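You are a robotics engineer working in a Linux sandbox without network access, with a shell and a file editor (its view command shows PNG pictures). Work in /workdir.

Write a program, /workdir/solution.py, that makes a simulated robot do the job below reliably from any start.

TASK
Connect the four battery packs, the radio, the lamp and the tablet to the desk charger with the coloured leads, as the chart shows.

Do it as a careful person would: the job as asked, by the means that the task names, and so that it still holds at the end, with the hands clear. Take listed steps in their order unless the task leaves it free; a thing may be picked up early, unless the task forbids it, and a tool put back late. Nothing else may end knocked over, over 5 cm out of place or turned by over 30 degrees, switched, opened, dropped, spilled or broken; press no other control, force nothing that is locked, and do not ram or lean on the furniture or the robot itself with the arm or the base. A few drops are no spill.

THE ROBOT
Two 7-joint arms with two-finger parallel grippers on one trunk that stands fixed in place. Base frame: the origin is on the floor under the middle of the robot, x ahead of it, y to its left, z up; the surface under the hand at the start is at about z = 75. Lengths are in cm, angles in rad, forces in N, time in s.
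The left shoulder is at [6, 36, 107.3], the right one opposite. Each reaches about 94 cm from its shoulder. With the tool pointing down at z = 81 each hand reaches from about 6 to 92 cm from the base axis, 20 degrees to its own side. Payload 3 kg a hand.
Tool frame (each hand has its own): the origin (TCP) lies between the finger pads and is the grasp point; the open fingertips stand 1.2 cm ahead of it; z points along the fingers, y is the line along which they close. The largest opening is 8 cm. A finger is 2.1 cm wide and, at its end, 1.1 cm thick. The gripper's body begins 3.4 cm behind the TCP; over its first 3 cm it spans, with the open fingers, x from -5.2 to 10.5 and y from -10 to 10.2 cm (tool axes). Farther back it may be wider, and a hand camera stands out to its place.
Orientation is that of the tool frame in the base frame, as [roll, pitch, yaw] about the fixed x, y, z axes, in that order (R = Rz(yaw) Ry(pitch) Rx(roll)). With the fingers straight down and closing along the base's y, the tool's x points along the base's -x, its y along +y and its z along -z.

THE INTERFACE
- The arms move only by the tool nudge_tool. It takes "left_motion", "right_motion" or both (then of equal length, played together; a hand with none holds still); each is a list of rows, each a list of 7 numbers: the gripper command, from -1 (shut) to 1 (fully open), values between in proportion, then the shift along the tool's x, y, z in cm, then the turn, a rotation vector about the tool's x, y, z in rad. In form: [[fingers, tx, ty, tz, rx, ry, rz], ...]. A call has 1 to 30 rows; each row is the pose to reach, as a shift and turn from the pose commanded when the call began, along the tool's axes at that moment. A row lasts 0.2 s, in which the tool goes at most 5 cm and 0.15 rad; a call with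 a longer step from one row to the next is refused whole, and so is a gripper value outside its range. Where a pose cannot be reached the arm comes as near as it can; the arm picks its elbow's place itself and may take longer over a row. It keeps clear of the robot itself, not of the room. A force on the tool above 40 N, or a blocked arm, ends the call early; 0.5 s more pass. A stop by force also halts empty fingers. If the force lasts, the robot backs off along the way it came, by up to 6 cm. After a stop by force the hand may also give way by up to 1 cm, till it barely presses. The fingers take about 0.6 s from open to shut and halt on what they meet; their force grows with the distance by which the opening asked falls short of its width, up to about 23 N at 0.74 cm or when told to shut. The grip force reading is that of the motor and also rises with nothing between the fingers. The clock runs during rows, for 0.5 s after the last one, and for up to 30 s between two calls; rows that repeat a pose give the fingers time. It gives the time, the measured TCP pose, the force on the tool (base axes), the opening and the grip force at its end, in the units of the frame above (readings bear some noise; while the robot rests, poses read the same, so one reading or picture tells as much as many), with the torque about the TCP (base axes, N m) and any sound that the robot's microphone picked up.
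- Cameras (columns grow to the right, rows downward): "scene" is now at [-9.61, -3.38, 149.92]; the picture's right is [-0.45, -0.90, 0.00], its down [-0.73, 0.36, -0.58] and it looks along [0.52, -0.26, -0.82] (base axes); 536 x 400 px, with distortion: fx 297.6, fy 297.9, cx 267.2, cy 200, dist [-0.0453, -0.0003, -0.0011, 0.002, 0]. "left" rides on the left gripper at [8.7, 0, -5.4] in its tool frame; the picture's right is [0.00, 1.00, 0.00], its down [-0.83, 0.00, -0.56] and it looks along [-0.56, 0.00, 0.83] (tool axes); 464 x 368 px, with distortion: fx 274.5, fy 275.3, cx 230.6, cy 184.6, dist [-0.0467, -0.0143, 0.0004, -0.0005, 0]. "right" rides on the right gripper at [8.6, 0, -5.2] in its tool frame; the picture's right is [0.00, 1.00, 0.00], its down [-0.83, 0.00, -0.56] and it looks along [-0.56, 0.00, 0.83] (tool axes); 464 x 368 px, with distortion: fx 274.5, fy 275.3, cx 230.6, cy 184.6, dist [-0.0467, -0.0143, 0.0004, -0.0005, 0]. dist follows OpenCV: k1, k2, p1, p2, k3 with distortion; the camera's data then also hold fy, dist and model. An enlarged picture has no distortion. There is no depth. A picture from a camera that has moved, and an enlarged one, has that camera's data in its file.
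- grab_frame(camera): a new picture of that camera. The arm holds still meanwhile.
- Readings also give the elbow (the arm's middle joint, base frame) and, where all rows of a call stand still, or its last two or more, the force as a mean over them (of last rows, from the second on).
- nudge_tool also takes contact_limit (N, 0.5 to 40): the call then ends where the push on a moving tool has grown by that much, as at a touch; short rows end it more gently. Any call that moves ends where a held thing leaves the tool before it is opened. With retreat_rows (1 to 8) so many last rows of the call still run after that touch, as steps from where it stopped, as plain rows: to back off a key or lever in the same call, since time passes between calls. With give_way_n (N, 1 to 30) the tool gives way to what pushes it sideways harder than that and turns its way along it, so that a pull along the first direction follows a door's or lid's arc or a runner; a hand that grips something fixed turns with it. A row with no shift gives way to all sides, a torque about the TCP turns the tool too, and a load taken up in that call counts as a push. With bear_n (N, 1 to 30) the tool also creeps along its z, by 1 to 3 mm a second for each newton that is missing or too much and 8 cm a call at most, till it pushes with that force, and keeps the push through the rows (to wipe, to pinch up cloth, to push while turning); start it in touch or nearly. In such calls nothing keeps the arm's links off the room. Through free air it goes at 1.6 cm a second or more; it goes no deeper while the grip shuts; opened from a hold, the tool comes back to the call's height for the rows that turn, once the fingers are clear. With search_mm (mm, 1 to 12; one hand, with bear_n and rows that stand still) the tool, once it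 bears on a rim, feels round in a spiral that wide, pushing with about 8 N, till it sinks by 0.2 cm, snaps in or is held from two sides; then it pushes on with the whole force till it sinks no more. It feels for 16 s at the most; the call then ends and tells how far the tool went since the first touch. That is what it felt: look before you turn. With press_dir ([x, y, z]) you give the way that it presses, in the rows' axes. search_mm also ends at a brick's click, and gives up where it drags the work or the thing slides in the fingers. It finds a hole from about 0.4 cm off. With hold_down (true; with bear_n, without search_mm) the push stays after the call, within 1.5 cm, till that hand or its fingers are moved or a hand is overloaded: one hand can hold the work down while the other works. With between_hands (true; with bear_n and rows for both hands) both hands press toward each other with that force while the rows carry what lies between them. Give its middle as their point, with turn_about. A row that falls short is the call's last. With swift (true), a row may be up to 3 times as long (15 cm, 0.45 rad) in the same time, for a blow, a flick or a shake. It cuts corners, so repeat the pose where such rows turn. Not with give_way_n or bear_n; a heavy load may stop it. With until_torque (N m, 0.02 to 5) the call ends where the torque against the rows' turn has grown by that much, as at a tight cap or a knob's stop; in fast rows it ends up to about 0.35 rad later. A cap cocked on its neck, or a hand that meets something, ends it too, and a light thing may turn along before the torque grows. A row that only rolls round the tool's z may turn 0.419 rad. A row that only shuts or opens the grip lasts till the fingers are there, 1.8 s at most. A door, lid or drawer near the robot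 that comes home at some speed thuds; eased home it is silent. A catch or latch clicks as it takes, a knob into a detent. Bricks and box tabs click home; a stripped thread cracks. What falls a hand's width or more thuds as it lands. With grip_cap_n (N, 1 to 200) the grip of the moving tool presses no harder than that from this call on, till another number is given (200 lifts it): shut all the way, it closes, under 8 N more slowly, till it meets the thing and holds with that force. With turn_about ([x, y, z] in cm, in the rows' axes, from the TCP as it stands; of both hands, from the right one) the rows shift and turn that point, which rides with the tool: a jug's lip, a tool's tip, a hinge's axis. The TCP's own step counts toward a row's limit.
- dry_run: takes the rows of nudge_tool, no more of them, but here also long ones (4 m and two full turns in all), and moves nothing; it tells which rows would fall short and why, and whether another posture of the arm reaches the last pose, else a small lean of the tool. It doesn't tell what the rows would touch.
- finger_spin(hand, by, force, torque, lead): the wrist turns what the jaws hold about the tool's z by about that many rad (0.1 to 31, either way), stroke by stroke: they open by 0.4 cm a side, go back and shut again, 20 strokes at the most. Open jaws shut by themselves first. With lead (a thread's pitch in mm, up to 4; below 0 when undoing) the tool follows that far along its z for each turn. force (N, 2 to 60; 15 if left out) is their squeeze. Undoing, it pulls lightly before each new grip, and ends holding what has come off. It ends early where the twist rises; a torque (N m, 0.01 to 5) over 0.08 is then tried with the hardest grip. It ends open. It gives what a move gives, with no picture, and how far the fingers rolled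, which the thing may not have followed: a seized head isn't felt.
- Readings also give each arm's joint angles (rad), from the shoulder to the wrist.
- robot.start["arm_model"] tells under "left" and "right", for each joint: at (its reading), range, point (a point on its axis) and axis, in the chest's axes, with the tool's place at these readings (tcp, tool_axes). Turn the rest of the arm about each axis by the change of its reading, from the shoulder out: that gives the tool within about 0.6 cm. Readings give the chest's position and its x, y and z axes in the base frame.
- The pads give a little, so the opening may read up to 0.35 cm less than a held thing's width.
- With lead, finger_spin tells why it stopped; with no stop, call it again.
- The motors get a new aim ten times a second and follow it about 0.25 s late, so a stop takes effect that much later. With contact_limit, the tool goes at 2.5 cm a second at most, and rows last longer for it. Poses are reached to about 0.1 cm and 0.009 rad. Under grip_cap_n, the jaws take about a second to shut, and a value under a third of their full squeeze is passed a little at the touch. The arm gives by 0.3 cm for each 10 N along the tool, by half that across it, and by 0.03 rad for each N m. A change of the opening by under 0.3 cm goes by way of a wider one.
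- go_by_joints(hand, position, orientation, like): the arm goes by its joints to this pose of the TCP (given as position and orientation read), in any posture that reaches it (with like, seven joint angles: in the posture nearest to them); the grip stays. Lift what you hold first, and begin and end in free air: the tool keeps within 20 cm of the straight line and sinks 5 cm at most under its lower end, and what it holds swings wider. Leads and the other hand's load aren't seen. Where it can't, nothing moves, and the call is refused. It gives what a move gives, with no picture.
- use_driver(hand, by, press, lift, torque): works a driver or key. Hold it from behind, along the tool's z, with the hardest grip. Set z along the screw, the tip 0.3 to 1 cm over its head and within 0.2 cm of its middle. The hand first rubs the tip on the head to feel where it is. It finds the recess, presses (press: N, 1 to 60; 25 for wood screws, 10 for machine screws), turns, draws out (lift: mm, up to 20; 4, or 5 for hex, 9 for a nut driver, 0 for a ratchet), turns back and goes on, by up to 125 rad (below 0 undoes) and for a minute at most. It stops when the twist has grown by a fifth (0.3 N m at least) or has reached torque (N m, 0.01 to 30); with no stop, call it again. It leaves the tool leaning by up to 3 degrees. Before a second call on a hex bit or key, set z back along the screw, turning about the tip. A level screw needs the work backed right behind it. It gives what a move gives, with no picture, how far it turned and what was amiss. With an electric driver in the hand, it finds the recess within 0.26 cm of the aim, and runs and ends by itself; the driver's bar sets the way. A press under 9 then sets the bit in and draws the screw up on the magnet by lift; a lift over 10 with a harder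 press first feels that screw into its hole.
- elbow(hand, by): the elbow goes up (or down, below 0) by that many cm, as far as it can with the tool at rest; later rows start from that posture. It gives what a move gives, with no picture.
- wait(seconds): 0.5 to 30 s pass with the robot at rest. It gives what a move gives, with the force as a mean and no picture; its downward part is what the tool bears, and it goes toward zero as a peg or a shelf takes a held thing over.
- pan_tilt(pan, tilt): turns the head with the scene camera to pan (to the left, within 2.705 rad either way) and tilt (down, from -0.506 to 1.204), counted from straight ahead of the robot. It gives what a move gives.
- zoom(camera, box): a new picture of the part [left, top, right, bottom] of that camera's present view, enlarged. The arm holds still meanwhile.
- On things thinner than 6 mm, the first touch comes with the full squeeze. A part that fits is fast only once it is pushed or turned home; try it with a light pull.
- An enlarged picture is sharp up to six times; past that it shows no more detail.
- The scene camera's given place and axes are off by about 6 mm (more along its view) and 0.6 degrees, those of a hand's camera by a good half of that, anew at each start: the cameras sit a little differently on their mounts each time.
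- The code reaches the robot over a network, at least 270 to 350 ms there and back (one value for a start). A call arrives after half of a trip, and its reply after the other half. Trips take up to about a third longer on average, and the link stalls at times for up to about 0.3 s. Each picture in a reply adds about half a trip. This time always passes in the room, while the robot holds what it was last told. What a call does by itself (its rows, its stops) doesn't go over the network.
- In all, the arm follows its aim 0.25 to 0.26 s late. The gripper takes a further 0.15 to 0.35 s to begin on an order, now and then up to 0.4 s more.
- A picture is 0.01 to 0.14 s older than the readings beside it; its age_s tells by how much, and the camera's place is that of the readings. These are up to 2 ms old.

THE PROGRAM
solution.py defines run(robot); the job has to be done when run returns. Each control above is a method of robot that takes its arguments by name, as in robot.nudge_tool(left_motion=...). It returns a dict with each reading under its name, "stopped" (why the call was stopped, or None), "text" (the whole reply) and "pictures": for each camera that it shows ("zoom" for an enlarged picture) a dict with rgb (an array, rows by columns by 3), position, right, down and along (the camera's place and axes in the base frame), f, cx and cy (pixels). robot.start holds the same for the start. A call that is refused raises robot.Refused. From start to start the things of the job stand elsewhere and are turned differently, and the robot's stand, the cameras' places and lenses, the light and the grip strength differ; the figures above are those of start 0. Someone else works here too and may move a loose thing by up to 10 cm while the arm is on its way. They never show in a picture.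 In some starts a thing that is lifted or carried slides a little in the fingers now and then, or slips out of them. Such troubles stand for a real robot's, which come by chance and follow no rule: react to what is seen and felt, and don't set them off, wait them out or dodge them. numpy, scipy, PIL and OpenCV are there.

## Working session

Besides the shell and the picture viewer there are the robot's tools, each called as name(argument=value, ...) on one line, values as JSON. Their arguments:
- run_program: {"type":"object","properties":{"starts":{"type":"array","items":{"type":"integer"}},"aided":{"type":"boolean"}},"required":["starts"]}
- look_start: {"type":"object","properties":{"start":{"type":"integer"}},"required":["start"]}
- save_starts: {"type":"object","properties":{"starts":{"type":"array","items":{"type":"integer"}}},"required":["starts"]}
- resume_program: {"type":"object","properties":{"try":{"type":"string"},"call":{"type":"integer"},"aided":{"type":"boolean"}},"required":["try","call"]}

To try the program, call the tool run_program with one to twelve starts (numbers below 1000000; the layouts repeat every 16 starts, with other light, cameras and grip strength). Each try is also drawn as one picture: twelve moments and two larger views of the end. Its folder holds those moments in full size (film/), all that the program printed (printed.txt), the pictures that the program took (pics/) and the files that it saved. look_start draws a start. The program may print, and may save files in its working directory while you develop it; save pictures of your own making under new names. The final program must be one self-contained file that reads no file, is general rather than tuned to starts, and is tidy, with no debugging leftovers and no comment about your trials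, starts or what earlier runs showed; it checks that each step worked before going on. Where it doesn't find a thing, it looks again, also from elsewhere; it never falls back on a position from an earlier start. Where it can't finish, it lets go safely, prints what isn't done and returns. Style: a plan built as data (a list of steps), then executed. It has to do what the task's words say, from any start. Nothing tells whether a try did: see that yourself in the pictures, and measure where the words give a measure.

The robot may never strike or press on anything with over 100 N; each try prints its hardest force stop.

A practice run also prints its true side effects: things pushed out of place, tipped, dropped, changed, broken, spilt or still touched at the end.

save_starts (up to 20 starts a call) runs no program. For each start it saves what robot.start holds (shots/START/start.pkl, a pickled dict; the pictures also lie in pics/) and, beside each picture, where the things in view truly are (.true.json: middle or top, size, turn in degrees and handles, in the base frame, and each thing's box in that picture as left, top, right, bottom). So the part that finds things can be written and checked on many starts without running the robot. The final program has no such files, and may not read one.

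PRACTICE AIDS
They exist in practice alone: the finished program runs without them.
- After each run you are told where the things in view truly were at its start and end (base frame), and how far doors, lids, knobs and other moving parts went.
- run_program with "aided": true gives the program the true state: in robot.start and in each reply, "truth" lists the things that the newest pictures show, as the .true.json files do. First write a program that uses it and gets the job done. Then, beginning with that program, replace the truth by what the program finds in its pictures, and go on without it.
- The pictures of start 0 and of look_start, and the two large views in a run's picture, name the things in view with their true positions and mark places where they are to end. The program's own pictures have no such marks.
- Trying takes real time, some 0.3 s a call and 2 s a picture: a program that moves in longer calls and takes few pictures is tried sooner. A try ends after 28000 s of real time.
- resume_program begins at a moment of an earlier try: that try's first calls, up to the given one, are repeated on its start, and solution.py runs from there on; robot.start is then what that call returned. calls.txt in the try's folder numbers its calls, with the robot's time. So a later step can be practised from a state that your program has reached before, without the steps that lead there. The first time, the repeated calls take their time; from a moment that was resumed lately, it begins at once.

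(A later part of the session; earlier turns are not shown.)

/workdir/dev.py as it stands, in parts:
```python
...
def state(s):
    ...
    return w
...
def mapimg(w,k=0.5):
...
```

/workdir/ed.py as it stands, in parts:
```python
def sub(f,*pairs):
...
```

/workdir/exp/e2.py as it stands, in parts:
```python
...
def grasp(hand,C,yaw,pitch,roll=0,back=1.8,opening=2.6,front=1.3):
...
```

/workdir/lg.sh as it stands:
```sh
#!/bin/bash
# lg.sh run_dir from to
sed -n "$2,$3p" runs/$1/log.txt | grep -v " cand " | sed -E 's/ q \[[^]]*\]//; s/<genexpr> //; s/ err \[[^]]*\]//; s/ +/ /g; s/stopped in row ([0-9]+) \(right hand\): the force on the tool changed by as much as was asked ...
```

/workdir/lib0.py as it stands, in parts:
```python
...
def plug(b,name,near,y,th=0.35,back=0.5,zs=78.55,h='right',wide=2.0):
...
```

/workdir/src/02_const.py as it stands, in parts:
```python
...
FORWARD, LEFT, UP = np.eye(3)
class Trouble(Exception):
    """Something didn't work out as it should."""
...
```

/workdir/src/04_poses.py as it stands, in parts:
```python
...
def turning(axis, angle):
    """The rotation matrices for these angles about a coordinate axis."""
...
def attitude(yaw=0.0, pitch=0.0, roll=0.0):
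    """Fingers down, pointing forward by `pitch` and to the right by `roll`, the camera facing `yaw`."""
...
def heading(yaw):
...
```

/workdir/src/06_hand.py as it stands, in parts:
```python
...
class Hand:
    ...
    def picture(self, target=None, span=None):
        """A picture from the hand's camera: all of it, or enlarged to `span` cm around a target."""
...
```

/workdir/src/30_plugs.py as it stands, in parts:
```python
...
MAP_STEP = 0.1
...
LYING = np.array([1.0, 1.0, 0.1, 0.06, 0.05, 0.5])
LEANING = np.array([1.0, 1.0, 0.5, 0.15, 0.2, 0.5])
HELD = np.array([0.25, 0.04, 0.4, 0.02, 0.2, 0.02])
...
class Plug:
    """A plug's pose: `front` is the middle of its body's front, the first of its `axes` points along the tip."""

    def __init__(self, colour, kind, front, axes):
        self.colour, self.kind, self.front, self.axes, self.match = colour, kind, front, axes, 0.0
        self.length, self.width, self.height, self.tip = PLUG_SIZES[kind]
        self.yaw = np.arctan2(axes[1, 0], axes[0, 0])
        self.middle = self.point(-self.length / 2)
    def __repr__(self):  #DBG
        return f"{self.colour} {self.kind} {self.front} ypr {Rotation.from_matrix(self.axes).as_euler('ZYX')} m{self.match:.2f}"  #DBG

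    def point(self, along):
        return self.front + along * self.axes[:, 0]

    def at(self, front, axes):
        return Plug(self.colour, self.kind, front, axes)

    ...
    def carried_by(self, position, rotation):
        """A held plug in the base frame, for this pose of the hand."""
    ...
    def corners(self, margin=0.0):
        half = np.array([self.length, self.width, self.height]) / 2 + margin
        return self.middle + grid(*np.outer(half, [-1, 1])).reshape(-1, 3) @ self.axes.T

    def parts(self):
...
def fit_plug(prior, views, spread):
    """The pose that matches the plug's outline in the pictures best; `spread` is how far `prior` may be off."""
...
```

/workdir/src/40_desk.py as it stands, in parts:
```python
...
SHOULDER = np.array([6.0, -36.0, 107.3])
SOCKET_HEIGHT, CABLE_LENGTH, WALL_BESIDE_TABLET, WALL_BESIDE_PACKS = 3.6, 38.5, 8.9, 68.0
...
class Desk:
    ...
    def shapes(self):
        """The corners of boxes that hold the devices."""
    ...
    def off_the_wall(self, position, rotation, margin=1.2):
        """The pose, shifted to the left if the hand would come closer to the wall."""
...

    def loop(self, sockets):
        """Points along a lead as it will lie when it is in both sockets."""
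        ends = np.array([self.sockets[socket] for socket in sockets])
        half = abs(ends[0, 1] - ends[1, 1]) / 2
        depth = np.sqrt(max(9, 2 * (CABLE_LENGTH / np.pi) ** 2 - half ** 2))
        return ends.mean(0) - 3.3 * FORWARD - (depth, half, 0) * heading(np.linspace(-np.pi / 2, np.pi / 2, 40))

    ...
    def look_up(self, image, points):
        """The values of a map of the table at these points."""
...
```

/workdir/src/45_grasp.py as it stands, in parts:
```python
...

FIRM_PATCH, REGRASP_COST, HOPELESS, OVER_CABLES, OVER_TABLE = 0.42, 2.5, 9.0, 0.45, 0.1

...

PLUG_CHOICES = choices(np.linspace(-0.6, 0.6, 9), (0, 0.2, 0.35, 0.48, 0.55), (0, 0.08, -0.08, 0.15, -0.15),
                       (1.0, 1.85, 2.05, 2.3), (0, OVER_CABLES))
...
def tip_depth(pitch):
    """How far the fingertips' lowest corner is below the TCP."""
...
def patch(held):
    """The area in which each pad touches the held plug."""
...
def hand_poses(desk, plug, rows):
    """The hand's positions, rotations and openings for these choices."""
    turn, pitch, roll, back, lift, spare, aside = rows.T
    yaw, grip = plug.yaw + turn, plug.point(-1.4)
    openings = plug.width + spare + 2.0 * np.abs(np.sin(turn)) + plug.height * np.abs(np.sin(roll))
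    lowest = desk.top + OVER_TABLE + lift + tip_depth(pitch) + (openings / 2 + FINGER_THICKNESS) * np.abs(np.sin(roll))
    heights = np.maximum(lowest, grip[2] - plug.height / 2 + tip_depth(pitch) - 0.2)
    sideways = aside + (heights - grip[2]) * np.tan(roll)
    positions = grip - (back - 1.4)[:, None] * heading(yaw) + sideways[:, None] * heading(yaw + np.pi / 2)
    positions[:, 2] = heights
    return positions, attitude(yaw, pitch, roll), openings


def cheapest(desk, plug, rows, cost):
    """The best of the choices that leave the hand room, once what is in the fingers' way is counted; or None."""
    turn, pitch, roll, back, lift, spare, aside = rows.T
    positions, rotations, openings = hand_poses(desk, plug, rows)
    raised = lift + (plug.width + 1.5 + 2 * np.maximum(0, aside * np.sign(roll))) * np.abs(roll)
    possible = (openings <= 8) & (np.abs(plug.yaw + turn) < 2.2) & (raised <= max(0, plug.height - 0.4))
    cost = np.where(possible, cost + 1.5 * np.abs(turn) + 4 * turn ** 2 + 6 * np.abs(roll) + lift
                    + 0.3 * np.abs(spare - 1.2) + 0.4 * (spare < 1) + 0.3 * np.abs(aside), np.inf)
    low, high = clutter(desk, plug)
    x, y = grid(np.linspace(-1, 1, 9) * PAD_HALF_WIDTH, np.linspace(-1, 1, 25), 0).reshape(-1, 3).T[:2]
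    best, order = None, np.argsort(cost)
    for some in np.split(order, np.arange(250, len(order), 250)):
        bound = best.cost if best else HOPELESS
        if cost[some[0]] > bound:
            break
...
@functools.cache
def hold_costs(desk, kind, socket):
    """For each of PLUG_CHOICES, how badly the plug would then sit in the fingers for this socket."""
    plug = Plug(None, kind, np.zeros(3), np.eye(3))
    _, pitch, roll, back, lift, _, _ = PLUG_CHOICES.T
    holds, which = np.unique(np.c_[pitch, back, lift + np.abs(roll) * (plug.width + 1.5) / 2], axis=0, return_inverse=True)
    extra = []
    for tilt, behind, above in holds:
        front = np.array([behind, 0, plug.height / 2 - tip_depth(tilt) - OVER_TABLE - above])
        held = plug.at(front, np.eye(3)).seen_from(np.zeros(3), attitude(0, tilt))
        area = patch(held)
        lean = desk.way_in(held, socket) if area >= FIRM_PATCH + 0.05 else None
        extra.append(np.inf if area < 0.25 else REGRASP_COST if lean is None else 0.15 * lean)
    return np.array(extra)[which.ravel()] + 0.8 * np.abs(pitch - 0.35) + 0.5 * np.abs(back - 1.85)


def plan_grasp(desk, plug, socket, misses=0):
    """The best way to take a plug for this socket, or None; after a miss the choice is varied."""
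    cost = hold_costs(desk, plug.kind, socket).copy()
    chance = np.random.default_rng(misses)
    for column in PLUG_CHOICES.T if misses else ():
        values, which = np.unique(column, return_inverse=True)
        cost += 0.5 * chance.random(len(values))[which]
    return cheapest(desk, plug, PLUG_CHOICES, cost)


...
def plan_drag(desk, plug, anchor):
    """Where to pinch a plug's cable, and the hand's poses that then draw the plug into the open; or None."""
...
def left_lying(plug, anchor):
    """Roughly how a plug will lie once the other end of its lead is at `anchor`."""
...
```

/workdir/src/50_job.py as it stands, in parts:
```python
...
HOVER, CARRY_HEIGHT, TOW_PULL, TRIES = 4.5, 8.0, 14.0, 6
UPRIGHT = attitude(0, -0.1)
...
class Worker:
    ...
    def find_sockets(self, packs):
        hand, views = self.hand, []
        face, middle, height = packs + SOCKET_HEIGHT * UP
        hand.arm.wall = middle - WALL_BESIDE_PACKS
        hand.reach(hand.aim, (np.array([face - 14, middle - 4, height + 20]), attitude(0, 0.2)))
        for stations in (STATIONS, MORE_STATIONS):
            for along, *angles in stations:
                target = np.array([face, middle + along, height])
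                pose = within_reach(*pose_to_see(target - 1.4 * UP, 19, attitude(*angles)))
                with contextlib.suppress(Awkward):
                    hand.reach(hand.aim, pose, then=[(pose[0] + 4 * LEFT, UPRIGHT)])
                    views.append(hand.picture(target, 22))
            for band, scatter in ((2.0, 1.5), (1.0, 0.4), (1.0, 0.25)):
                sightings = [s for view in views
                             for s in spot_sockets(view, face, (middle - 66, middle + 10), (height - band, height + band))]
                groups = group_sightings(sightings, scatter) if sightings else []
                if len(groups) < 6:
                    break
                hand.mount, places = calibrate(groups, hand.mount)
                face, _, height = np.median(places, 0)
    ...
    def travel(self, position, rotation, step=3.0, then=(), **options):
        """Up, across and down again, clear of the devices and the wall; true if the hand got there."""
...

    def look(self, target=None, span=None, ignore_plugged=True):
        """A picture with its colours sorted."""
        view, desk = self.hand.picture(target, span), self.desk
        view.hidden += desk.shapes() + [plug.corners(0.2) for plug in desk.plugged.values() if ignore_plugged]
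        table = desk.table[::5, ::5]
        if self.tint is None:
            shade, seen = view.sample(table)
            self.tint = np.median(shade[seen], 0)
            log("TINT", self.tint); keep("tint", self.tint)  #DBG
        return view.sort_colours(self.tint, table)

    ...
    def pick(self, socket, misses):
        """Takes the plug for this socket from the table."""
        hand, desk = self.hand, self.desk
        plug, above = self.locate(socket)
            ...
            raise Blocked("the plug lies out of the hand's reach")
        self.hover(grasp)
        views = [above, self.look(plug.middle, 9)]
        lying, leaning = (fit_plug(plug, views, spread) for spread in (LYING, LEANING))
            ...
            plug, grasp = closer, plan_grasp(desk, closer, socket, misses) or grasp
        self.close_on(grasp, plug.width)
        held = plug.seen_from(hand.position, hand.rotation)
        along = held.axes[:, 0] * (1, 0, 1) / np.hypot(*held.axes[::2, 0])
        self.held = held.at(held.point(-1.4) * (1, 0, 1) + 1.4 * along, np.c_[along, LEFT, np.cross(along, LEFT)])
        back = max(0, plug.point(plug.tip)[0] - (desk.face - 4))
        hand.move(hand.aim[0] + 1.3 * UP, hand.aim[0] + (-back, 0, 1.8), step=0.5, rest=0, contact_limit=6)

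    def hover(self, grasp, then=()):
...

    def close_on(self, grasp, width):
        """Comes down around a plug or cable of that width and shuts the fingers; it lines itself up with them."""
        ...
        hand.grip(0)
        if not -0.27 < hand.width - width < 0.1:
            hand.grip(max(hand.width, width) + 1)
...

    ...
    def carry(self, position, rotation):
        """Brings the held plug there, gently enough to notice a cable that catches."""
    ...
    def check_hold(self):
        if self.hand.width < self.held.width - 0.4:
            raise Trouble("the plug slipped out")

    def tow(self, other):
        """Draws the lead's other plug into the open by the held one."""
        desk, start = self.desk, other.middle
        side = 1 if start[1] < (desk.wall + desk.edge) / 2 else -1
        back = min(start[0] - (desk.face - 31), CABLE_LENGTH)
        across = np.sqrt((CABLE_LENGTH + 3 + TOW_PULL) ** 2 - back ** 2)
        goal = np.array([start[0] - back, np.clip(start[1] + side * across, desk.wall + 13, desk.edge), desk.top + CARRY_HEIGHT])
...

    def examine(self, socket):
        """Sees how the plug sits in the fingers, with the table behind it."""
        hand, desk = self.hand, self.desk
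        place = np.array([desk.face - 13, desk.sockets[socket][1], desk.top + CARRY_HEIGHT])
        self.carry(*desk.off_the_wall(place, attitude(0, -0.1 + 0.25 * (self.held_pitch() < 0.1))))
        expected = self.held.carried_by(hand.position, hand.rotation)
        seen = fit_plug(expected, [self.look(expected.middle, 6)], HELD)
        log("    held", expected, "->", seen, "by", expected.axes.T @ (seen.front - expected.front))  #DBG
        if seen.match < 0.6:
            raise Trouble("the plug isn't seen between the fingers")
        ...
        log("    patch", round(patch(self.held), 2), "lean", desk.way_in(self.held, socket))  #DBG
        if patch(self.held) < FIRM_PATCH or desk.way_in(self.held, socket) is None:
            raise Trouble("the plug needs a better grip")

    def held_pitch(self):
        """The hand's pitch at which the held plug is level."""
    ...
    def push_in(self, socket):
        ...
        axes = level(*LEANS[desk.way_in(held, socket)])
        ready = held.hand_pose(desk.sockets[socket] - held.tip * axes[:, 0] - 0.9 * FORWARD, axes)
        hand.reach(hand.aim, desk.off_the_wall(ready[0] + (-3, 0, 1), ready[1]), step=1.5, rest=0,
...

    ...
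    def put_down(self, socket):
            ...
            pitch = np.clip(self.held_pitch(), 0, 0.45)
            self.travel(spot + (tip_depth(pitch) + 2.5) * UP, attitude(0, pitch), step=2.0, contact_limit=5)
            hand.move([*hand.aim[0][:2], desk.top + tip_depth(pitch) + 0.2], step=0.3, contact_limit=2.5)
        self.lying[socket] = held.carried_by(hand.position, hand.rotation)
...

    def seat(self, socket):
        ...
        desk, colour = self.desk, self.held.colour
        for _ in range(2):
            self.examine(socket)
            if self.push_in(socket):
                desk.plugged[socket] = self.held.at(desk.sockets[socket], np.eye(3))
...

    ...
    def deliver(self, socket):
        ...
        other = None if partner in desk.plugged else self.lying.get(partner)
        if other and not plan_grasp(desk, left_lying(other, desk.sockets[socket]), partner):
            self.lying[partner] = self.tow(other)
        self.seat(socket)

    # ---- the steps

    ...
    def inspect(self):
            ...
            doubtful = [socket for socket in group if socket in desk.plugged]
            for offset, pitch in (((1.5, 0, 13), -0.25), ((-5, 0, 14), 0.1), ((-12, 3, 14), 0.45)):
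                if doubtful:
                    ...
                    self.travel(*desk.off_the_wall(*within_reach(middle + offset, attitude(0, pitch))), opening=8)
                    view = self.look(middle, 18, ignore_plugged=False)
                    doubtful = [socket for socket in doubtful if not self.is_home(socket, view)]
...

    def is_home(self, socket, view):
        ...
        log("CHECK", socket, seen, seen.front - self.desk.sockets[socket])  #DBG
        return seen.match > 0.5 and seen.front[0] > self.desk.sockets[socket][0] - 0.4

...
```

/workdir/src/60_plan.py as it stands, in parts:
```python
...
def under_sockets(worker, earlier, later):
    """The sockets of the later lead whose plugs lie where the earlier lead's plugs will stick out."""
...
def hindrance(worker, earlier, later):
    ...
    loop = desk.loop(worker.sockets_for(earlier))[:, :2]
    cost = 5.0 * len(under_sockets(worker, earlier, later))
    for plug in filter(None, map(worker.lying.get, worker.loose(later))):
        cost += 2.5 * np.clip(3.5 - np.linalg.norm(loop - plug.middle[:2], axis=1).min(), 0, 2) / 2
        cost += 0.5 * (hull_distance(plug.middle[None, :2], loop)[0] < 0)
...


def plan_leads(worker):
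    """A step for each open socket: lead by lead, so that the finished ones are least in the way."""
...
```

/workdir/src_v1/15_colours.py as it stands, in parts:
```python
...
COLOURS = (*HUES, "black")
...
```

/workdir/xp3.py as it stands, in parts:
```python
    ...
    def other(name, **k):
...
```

View /workdir/m.png

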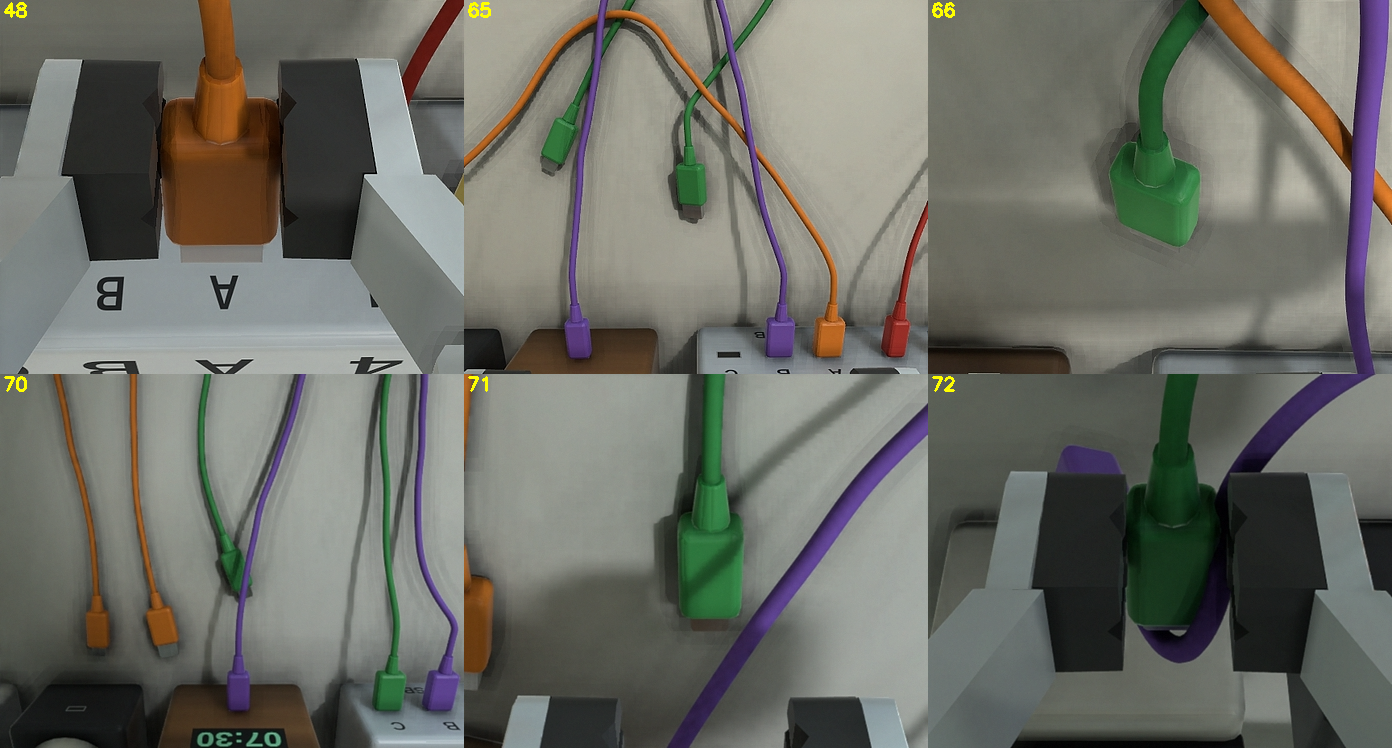

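```bash
cd /workdir && grep -nE "^(STEP|TROUBLE|DONE|PLAN)|PIC" runs/021_start10/log.txt | sed -n '20,175p' | sed -E 's/^[0-9]+: *//; s/ look$//; s/STEP deliver/\n>/; s/misses /m/; s/TROUBLE the /!/; s/PIC //' | tr '\n' ' ' | sed 's/ >/\n>/g' | cut -c1-130
```

```text
17 18 
> port 1 black m0 19 20 21 DONE port 1 
> pack 2 black m0 22 23 24 DONE pack 2 
> pack 3 red m0 25 26 27 DONE pack 3 
> port 4 red m0 28 29 30 !lead or the hand caught on something 
> port 4 red m0 31 32 !fingers don't hold it alone 
> port 4 red m1 33 34 !fingers don't hold it alone 35 
> port 4 red m2 36 37 !fingers don't hold it alone 
> port 4 red m3 38 39 !fingers don't hold it alone 40 
> port 4 red m4 41 42 43 DONE port 4 
> pack 4 yellow m0 44 45 46 DONE pack 4 
> port 3 yellow m0 47 48 49 DONE port 3 
> port 2 blue m0 50 51 52 53 DONE port 2 
> pack 1 blue m0 54 55 56 DONE pack 1 
> port C green m0 57 58 59 60 DONE port C 
> tablet green m0 61 62 !lead or the hand caught on something 
> tablet green m0 63 64 !lead or the hand caught on something 
> tablet green m0 65 66 !lead or the hand caught on something 
> tablet green m0 67 68 !lead or the hand caught on something 
> tablet green m0 69 70 71 !plug needs a better grip 
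> tablet green m0 72 73 74 !plug needs a better grip 
> lamp orange m0 75 76 77 DONE lamp 
> port A orange m0 78 79 80 DONE port A 
> port B purple m0 81 !hand didn't get over the plug 
> port B purple m1 82 83 !lead or the hand caught on something 
> port B purple m0 84 85 !lead or the hand caught on something 
> port B purple m0 86 87 88 DONE port B 
> radio purple m0 89 90 91 92 DONE radio 93 94 95 96 97 98 99 PLAN [('plu', 'tablet')] 
> tablet green m0 100 101 102 !plug needs a better grip 
> tablet green m0 103 104 105 !plug needs a better grip 
> tablet green m0 106 107 108 DONE tablet 109 110 111 
```

```bash
cd /workdir && python sh.py 021_start10 3 1.4 57 58 61 65 81 97; ./lg.sh 021_start10 595 650 150 | grep -E "carry|put_down|pick|STEP"; ./lg.sh 021_start10 825 875 150 | grep -E "carry|put_down|pick|STEP"; ./lg.sh 021_start5 240 258 150 | grep -E "carry|put_down|pick|STEP";./lg.sh 021_start5 570 615 150 | grep -E "carry|put_down|pick|STEP"
```

```text
STEP deliver tablet green misses 0
 764s pick [45.27 -18.47 78.43] [-1.3 -0. 0.55] F [-0.5, 0.0, -1.0] w 1.19 
 777s carry [48.34 -42.31 82.94] [-0.04 0.01 -0.09] F [-0.1, 3.4, 0.1] w 1.19 TOUCH 20
 784s put_down [44.23 -34.08 79.11] [0. 0. 0.46] F [-0.2, -0.4, 0.3] w 1.19 
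 787s put_down [44.3 -34.08 76.86] [0. 0. 0.46] F [0.1, 0.3, -0.4] w 1.19 TOUCH 9 
STEP deliver tablet green misses 0
 812s pick [44.16 -34.19 78.49] [-0.07 -0. 0.55] F [0.6, -0.3, -0.1] w 1.16 
 819s carry [48.64 -42.87 83.12] [-0. 0. -0.1] F [0.8, 4.8, -0.4] w 1.16 TOUCH 12
 826s put_down [40.16 -36.12 79.14] [-0. -0. 0.45] F [0.0, 0.1, 0.6] w 1.16 
 829s put_down [40.21 -36.23 76.89] [-0. -0. 0.45] F [0.5, -0.5, 1.0] w 1.16 TOUCH 9 
 1114s pick [52.93 -44.2 78.54] [-0.14 0. 0.48] F [0.8, -0.1, -1.1] w 1.49 
 1133s carry [34.47 -8.4 83.08] [-0.03 0. 0.17] F [-0.1, 0.4, 0.4] w 1.49 
 1138s carry [30.41 -0.32 83.] [0. -0. 0.1] F [0.5, -1.2, 0.2] w 1.49 
 1141s carry [35.35 -4.43 82.83] [0. -0.01 0.05] F [0.5, 0.2, -0.7] w 1.49 ['right hand out of reach, approached as far as the arm can: row 6 (row 6: 
 1145s put_down [37.78 -4.57 79.19] [-0. 0. 0.45] F [-0.7, -0.3, 0.1] w 1.49 
 1148s put_down [37.73 -4.71 76.84] [-0. 0. 0.45] F [-0.4, 0.3, 0.9] w 1.49 
STEP deliver port B purple misses 0
 1169s pick [37.78 -4.74 78.42] [0.03 0. 0.35] F [0.8, -0.3, 0.1] w 1.5 
 1176s carry [44.09 -10.94 82.87] [0.01 -0.01 0.09] F [-0.2, 0.1, -0.7] w 1.49 ['right hand out of reach, approached as far as the arm can: row 10 (ro
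 1180s put_down [40.18 -11.1 79.08] [0. 0. 0.44] F [0.0, 0.5, -0.5] w 1.49 
 1183s put_down [40.18 -11.23 76.75] [0. 0. 0.44] F [-0.1, -1.0, 0.5] w 1.49 
 236s pick [44.48 -12.95 78.82] [-0.18 0.01 0.2] F [-0.9, 0.0, 0.4] w 1.01 
 241s carry [46.01 -16.98 82.91] [-0.12 0.01 0.11] F [2.6, 1.6, -0.7] w 1.01 TOUCH 7 
 245s put_down [49.17 -14.96 78.78] [-0. -0. 0.22] F [0.3, -0.4, 0.0] w 1.0 
 248s put_down [48.98 -15.03 77.] [-0. -0. 0.22] F [-1.2, 0.1, 0.4] w 1.0 TOUCH 9 
 654s pick [54.08 -64.28 78.36] [0.14 0.08 0.2] F [0.2, -0.5, -0.3] w 1.49 
 674s carry [34.74 -28.64 82.88] [0.03 0.02 0.12] F [-0.2, -0.6, 0.2] w 1.49 
 675s carry [33.56 -26.27 82.94] [0.03 0.01 0.11] F [0.6, 0.5, 0.1] w 1.49 ["right hand out of reach, approached as far as the arm can: row 2 (row 2: 
 680s put_down [37.88 -26.21 78.89] [-0. -0.01 0.18] F [-0.7, 0.9, 0.7] w 1.49 
 683s put_down [37.67 -26.29 76.66] [-0. -0.01 0.18] F [0.0, 0.3, -0.9] w 1.49 TOUCH 9 
STEP deliver port B purple misses 0
 707s pick [37.72 -26.27 78.35] [0.76 0. 0.35] F [0.2, -0.8, 0.5] w 1.49 
 715s carry [30.57 -20.89 83.04] [0. 0. 0.1] F [0.1, 0.4, 0.0] w 1.49 
 723s carry [43.42 -31.17 82.76] [0. 0. -0.04] F [0.2, -0.6, 0.5] w 1.49 ['right hand out of reach, approached as far as the arm can: row 13 (row 13: 
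 727s put_down [42.89 -31.07 79.06] [-0. -0.01 0.42] F [-0.9, 0.2, 0.0] w 1.49 
 730s put_down [42.79 -31.01 76.82] [0. -0.01 0.42] F [0.2, 0.6, 0.6] w 1.49 
```

View /workdir/m.png

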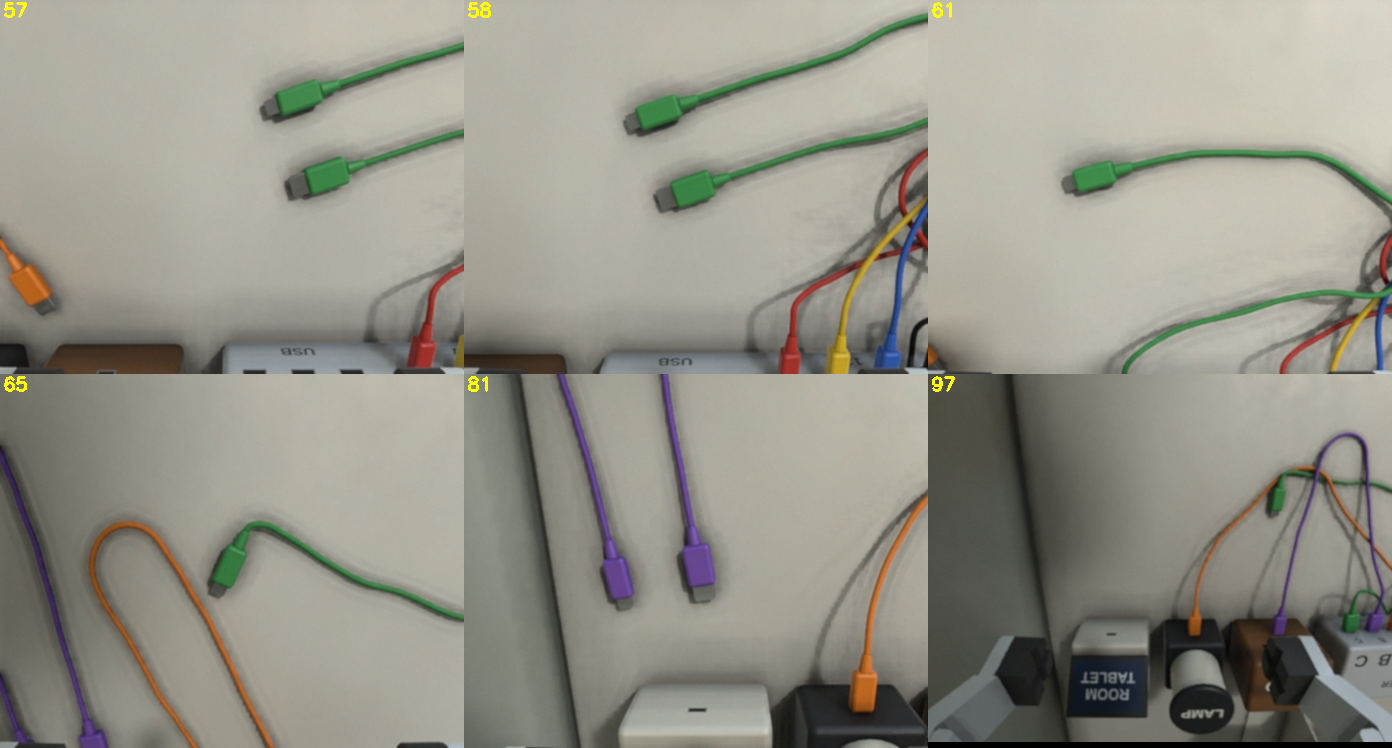

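```bash
cd /workdir && cat > t17.py <<'E'
from dev import *
def lies_over(desk, upper, lower):
    top, under = desk.leads[upper], desk.leads[lower]
    spots = desk.table[(top > 0.5) & (under < 0.4) & (ndimage.maximum_filter(under, 11) > 0.5)]
    sides = np.multiply.outer((0.55, 0.85, -0.55, -0.85), heading(np.arange(16) * np.pi / 16))
    return desk.look_up(under, spots[:, None, None] + sides).min(1).max(1).sum() * MAP_STEP ** 2
ims=[]
for s in range(16):
    w=state(s)
    r={(a,b):lies_over(w.desk,a,b) for a,b in itertools.permutations(COLOURS,2)}
    print(s,' '.join(f'{a}>{b}:{v:.2f}' for (a,b),v in r.items() if v>0.02))
    im=mapimg(w,0.42); cv2.putText(im,str(s),(3,16),0,0.6,(0,0,0),2); ims.append(cv2.resize(im,(342,142)))
cv2.imwrite('m.png',np.vstack([np.hstack(ims[i:i+4]) for i in range(0,16,4)]))
E
python t17.py
```

```text
0 green>black:0.04 blue>purple:0.02 purple>blue:0.06
1 red>black:0.11 green>black:0.10 blue>black:0.06 purple>orange:0.02 purple>blue:0.02 purple>black:0.15 black>red:0.03 black>orange:0.02 black>green:0.06 black>blue:0.02
2 red>black:0.06 yellow>black:0.06 green>black:0.02 blue>green:0.53 blue>black:0.11 black>blue:0.03
3 yellow>black:0.08 green>black:0.19 blue>black:0.03 purple>black:0.07 black>green:0.11 black>purple:0.02
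4 orange>purple:0.10 orange>black:0.06 green>black:0.06 blue>black:0.05 purple>black:0.03 black>orange:0.02 black>green:0.05
5 red>black:0.04 orange>red:0.03 orange>black:0.11 green>black:0.13 blue>black:0.05 purple>black:0.88 black>orange:0.03 black>green:0.05 black>blue:0.06 black>purple:0.27
6 red>orange:0.02 orange>black:0.04 green>black:0.18 blue>black:0.08 purple>orange:0.04 purple>black:0.02 black>green:0.03 black>blue:0.02
7 red>black:0.05 orange>black:0.05 yellow>black:0.12 green>black:0.09 blue>black:0.07 purple>blue:0.03 purple>black:0.03 black>yellow:0.05 black>green:0.04
8 orange>red:0.05 orange>black:0.02 yellow>red:0.11 yellow>black:0.05 green>black:0.15 blue>black:0.06 purple>black:0.13 black>green:0.08 black>purple:0.03
9 orange>green:0.10 orange>black:0.03 yellow>orange:0.09 yellow>green:0.03 yellow>black:0.03 green>orange:0.15 green>black:0.14 purple>black:0.07 black>green:0.07 black>purple:0.05
10 red>black:0.21 orange>black:0.12 green>blue:0.05 green>black:0.08 blue>black:0.09 black>red:0.10 black>orange:0.02
11 orange>black:0.11 green>black:0.13 blue>black:0.04 black>green:0.04
12 green>black:0.07 blue>black:0.04 black>green:0.02 black>blue:0.03
13 red>black:0.05 orange>black:0.05 yellow>black:0.03 green>black:0.12 purple>blue:0.03 purple>black:0.02 black>orange:0.03 black>green:0.07 black>purple:0.07
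14 red>black:0.62 yellow>black:0.02 green>black:0.11 blue>black:0.04 black>red:0.24 black>green:0.05
15 red>black:0.15 orange>yellow:0.02 orange>black:0.09 yellow>orange:0.04 yellow>black:0.07 green>black:0.15 blue>black:0.08 purple>black:0.03 black>red:0.33 black>green:0.05
```

View /workdir/m.png

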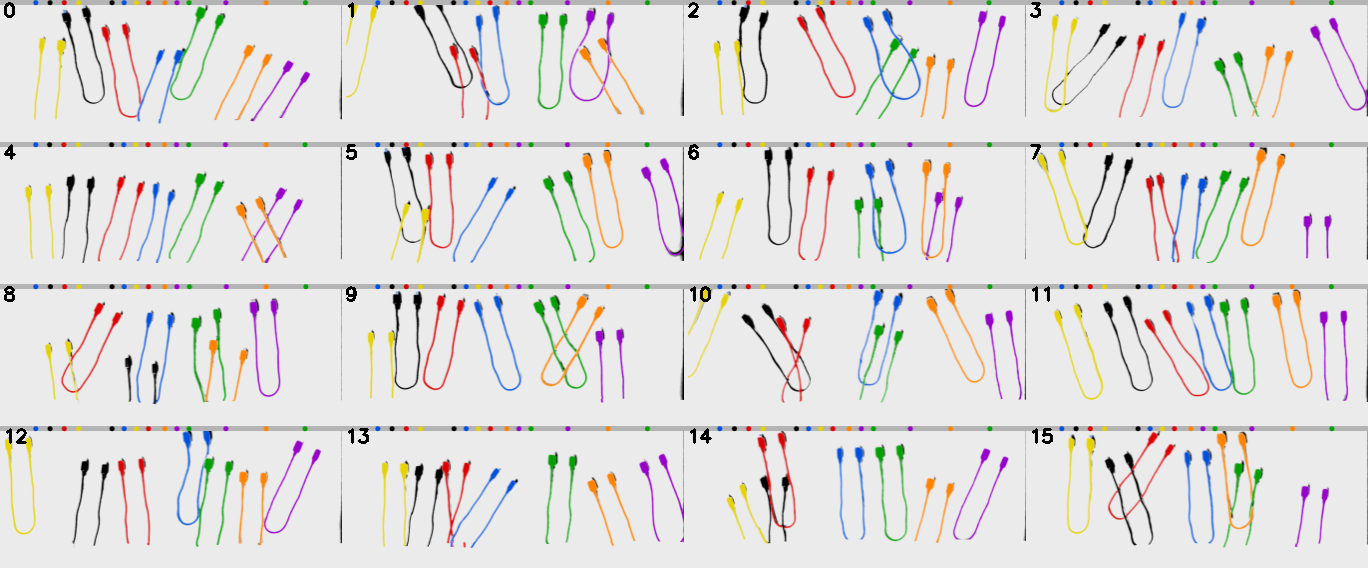

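```bash
cd /workdir && cat > t17.py <<'E'
from dev import *
def cuts(desk,lower):
    pieces, count = ndimage.label(desk.leads[lower] > 0.35, np.ones((3,3)))
    pieces *= (np.bincount(pieces.ravel()) > 60)[pieces]
    return ndimage.maximum_filter(pieces, 17) > ndimage.minimum_filter(np.where(pieces, pieces, count + 1), 17)
ims=[]
for s in range(16):
    w=state(s); C={c:cuts(w.desk,c) for c in COLOURS}
    r={(a,b):(C[b]&(w.desk.leads[a]>0.6)).sum() for a,b in itertools.permutations(COLOURS,2)}
    print(s,' '.join(f'{a}>{b}:{v}' for (a,b),v in r.items() if v>3))
    if s in (1,2,9,10,14,15): im=mapimg(w,1.0)[:240,:690]; cv2.putText(im,str(s),(3,16),0,0.6,(0,0,0),2); ims.append(im)
cv2.imwrite('m.png',np.vstack([np.hstack(ims[i:i+2]) for i in range(0,6,2)]))
E
python t17.py
```

```text
0 
1 red>black:36 orange>purple:5 purple>orange:35 black>red:58 black>orange:13
2 blue>green:177 black>green:11
3 yellow>black:105
4 orange>purple:101 black>purple:8
5 yellow>black:120 purple>black:184
6 blue>green:51 purple>orange:38 black>orange:8 black>green:8
7 yellow>black:52 blue>red:20 black>red:4 black>yellow:42
8 orange>red:18 yellow>red:54 green>black:90
9 orange>green:81 yellow>orange:4 yellow>green:19 green>orange:83 black>green:5
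10 red>black:453 green>blue:44 black>red:36
11 
12 green>blue:32
13 red>black:52 green>black:141
14 red>black:248 black>red:70
15 orange>green:23 black>red:204
```

View /workdir/m.png

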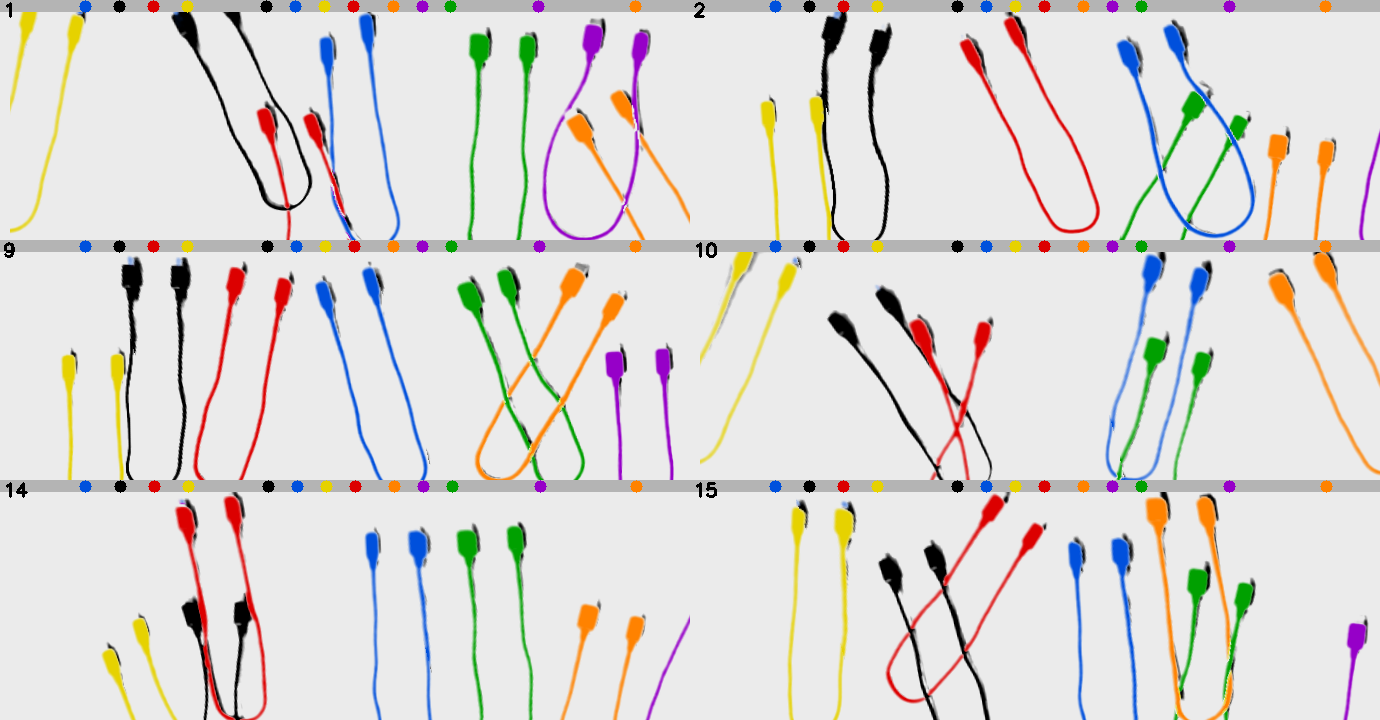

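```bash
cd /workdir && python - <<'E'
from ed import *
sub('30_plugs.py','LEANING = np.array([1.0, 1.0, 0.5, 0.15, 0.2, 0.5])','LEANING = np.array([1.0, 1.0, 0.5, 0.4, 0.2, 0.5])',
'''    """A plug's pose: `front` is the middle of its body's front, the first of its `axes` points along the tip."""

    def __init__(self, colour, kind, front, axes):
        self.colour, self.kind, self.front, self.axes, self.match = colour, kind, front, axes, 0.0
''','''    """A plug's pose: `front` is the middle of its body's front, the first of its `axes` points along the tip.

    `spin` turns the body of a round plug about its tip, which makes no difference to the socket.
    """

    def __init__(self, colour, kind, front, axes, spin=0.0):
        self.colour, self.kind, self.front, self.axes, self.spin, self.match = colour, kind, front, axes, spin, 0.0
''','''        self.yaw = np.arctan2(axes[1, 0], axes[0, 0])
''','''        self.yaw, self.roll = np.arctan2(axes[1, 0], axes[0, 0]), -np.arctan2(axes[2, 1], axes[2, 2])
''','return Plug(self.colour, self.kind, front, axes)','return Plug(self.colour, self.kind, front, axes, self.spin)',
'.reshape(-1, 3) @ self.axes.T\n','.reshape(-1, 3) @ (self.axes @ turning(0, self.spin)).T\n')
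sub('45_grasp.py','(0, 0.08, -0.08, 0.15, -0.15),','(0, 0.08, -0.08, 0.15, -0.15, 0.28, -0.28),',
'''    raised = lift + (plug.width + 1.5 + 2 * np.maximum(0, aside * np.sign(roll))) * np.abs(roll)
''','''    tilt = np.clip(plug.roll, -0.3, 0.3) * (abs(plug.roll) > 0.2)
    raised = lift + (plug.width + 1.5 + 2 * np.maximum(0, aside * np.sign(roll))) * np.abs(roll) - 5 * np.maximum(0, tilt * roll)
''','6 * np.abs(roll) + lift','6 * np.abs(roll - tilt) + lift',
'''    openings = plug.width + spare + 2.0 * np.abs(np.sin(turn)) + plug.height * np.abs(np.sin(roll))
''','''    openings = plug.width + spare + 2.0 * np.abs(np.sin(turn)) + plug.height * np.abs(np.sin(roll - plug.roll)) / 2
''',
'''def hold_costs(desk, kind, socket):''','''def hold_costs(desk, kind, socket, tilted):''',
'lift + np.abs(roll) * (plug.width + 1.5) / 2]','lift + np.abs(roll) * (0.5 if tilted else plug.width + 1.5) / 2]',
'hold_costs(desk, plug.kind, socket).copy()','hold_costs(desk, plug.kind, socket, abs(plug.roll) > 0.2).copy()',
'FIRM_PATCH, REGRASP_COST, HOPELESS, OVER_CABLES, OVER_TABLE = 0.42, 2.5, 9.0, 0.45, 0.1','WEAK_PATCH, FIRM_PATCH, REGRASP_COST, HOPELESS, OVER_CABLES, OVER_TABLE = 0.25, 0.42, 2.5, 9.0, 0.45, 0.1',
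'np.inf if area < 0.25 else','np.inf if area < WEAK_PATCH else')
sub('40_desk.py','''    def loop(self, sockets):''','''    def cuts(self, colour):
        """A map of where this lead is seen cut in two, as by another one that lies on it."""
        pieces, count = ndimage.label(self.leads[colour] > (0.6 if colour == "black" else 0.35), np.ones((3, 3)))
        pieces *= (np.bincount(pieces.ravel()) > (130 if colour == "black" else 60))[pieces]
        return ndimage.maximum_filter(pieces, 17) > ndimage.minimum_filter(np.where(pieces, pieces, count + 1), 17)

    def loop(self, sockets):''')
sub('60_plan.py','''    cost = 5.0 * len(under_sockets(worker, earlier, later))
''','''    cost = 5.0 * len(under_sockets(worker, earlier, later))
    cost += min(6, np.sum(desk.cuts(earlier) & (desk.leads[later] > 0.6)) / 6)
''')
sub('50_job.py','''    def look(self, target=None, span=None, ignore_plugged=True):
        """A picture with its colours sorted."""
        view, desk = self.hand.picture(target, span), self.desk
        view.hidden += desk.shapes() + [plug.corners(0.2) for plug in desk.plugged.values() if ignore_plugged]
''','''    def look(self, target=None, span=None, ignored=None):
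        """A picture with its colours sorted, but not within the `ignored` hulls: the devices and their plugs."""
        view, desk = self.hand.picture(target, span), self.desk
        view.hidden += desk.shapes() + [plug.corners(0.2) for plug in desk.plugged.values()] if ignored is None else ignored
''','self.look(middle, 18, ignore_plugged=False)','self.look(middle, 18, desk.shapes())',
'((1.5, 0, 13), -0.25), ((-5, 0, 14), 0.1), ((-12, 3, 14), 0.45))','((1.5, 0, 13), -0.25), ((3, 0, 16), 0.1), ((0, 3, 21), 0.0))',
'seen.match > 0.5 and','seen.match > 0.33 and',
'''        place = np.array([desk.face - 13, desk.sockets[socket][1], desk.top + CARRY_HEIGHT])
        self.carry(*desk.off_the_wall(place, attitude(0, -0.1 + 0.25 * (self.held_pitch() < 0.1))))
        expected = self.held.carried_by(hand.position, hand.rotation)
        seen = fit_plug(expected, [self.look(expected.middle, 6)], HELD)
''','''        place = np.array([desk.face - 13, desk.sockets[socket][1], desk.top + CARRY_HEIGHT])
        self.carry(*desk.off_the_wall(place, UPRIGHT))
        self.held.spin = np.pi / 4 * (hand.width > self.held.width + 0.1)
        expected = self.held.carried_by(hand.position, hand.rotation)
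        seen = fit_plug(expected, [self.look(expected.middle, 6, [])], HELD)
''','def examine(self, socket):','def examine(self, socket, least_patch):','patch(self.held) < FIRM_PATCH or','patch(self.held) < least_patch or',
'''        for _ in range(2):
            self.examine(socket)
''','''        for least_patch in (WEAK_PATCH, FIRM_PATCH):
            self.examine(socket, least_patch)
''','''- held.tip * axes[:, 0] - 0.9 * FORWARD, axes)''','''- held.tip * axes[:, 0] - (0.9, 0, 0.05), axes)''',
'''        self.close_on(grasp, plug.width)
''','''        on_edge = plug.kind == "round" and abs(leaning.roll) > 0.3
        self.close_on(grasp, plug.width, 0.37 if on_edge else 0.1)
''','def close_on(self, grasp, width):','def close_on(self, grasp, width, excess=0.1):','if not -0.27 < hand.width - width < 0.1:','if not -0.27 < hand.width - width < excess:',
'''        back = max(0, plug.point(plug.tip)[0] - (desk.face - 4))
''','''        self.held.spin = np.pi / 4 * (hand.width > plug.width + 0.1)
        back = max(0, plug.point(plug.tip)[0] - (desk.face - 4))
''','''        self.held.spin = np.pi / 4 * (hand.width > self.held.width + 0.1)
        expected''','''        self.held.spin *= hand.width > self.held.width + 0.1
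        expected''',
'''            raise Trouble("the plug slipped out")
''','''            raise Trouble("the plug slipped out")
        if self.hand.width > self.held.width + self.held.spin / 2 + 0.1:
            raise Trouble("something is caught beside the plug")
''',
'''            self.travel(spot + (tip_depth(pitch) + 2.5) * UP, attitude(0, pitch), step=2.0, contact_limit=5)
''','''            with contextlib.suppress(Awkward):
                self.travel(spot + (tip_depth(pitch) + 2.5) * UP, attitude(0, pitch), step=2.0, contact_limit=5, then=[spot])
''',
'''        if other and not plan_grasp(desk, left_lying(other, desk.sockets[socket]), partner):
            self.lying[partner] = self.tow(other)
''','''        if other and not plan_grasp(desk, left_lying(other, desk.sockets[socket]), partner):
            if other.middle[1] < desk.wall + 20 or not plan_drag(desk, other, desk.sockets[socket]):
                with contextlib.suppress(Awkward):
                    self.lying[partner] = self.tow(other)
''','''        back = min(start[0] - (desk.face - 31), CABLE_LENGTH)
''','''        back = min(start[0] - max(desk.face - 31, SHOULDER[0] + 28), CABLE_LENGTH)
''','''        self.hover(grasp)
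        self.close_on(grasp._replace(''','''        self.hover(grasp, then=poses[-1:])
        self.close_on(grasp._replace(''')
E
cat > t17.py <<'E'
from dev import *
import dev
out=[]
dev.log=lambda *a: out.append(' '.join(map(str,a)))
for s in eval(sys.argv[1]):
    w=state(s); C={c:w.desk.cuts(c) for c in COLOURS}
    r={(a,b):(C[b]&(w.desk.leads[a]>0.6)).sum() for a,b in itertools.permutations(COLOURS,2)}
    out.clear(); plan_leads(w)
    print(s,' '.join(f'{a}>{b}:{v}' for (a,b),v in r.items() if v>9),'|',[o for o in out if o.startswith('ORDER')][0][6:].split('{')[0].replace("'",''))
E
(python t17.py "range(0,8)" > /tmp/a.txt 2>&1 & python t17.py "range(8,16)" > /tmp/b.txt 2>&1; wait); cat /tmp/a.txt /tmp/b.txt | cut -c1-400
```

```text
0  | (black, red, yellow, orange, green, blue, purple) 
1 purple>orange:35 black>red:58 black>orange:13 | (black, green, blue, red, yellow, purple, orange) 
2 blue>green:177 black>green:11 | (black, red, yellow, blue, orange, purple, green) 
3  | (black, yellow, blue, orange, red, purple, green) 
4 orange>purple:101 | (black, red, yellow, blue, orange, green, purple) 
5 yellow>black:16 purple>black:15 | (red, purple, yellow, black, blue, green, orange) 
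6 blue>green:51 purple>orange:38 | (black, red, yellow, blue, purple, green, orange) 
7 yellow>black:46 blue>red:20 black>yellow:42 | (black, red, yellow, green, blue, orange, purple) 
8 orange>red:18 yellow>red:54 | (black, yellow, green, blue, purple, orange, red) 
9 orange>green:81 yellow>green:19 green>orange:83 | (black, red, blue, yellow, purple, orange, green) 
10 green>blue:44 black>red:36 | (black, red, yellow, blue, green, orange, purple) 
11  | (black, red, yellow, blue, green, orange, purple) 
12 green>blue:32 | (black, red, yellow, orange, blue, purple, green) 
13  | (black, red, yellow, blue, orange, green, purple) 
14 black>red:70 | (black, blue, purple, red, yellow, orange, green) 
15 orange>green:23 black>red:204 | (black, red, yellow, blue, orange, green, purple) 
```

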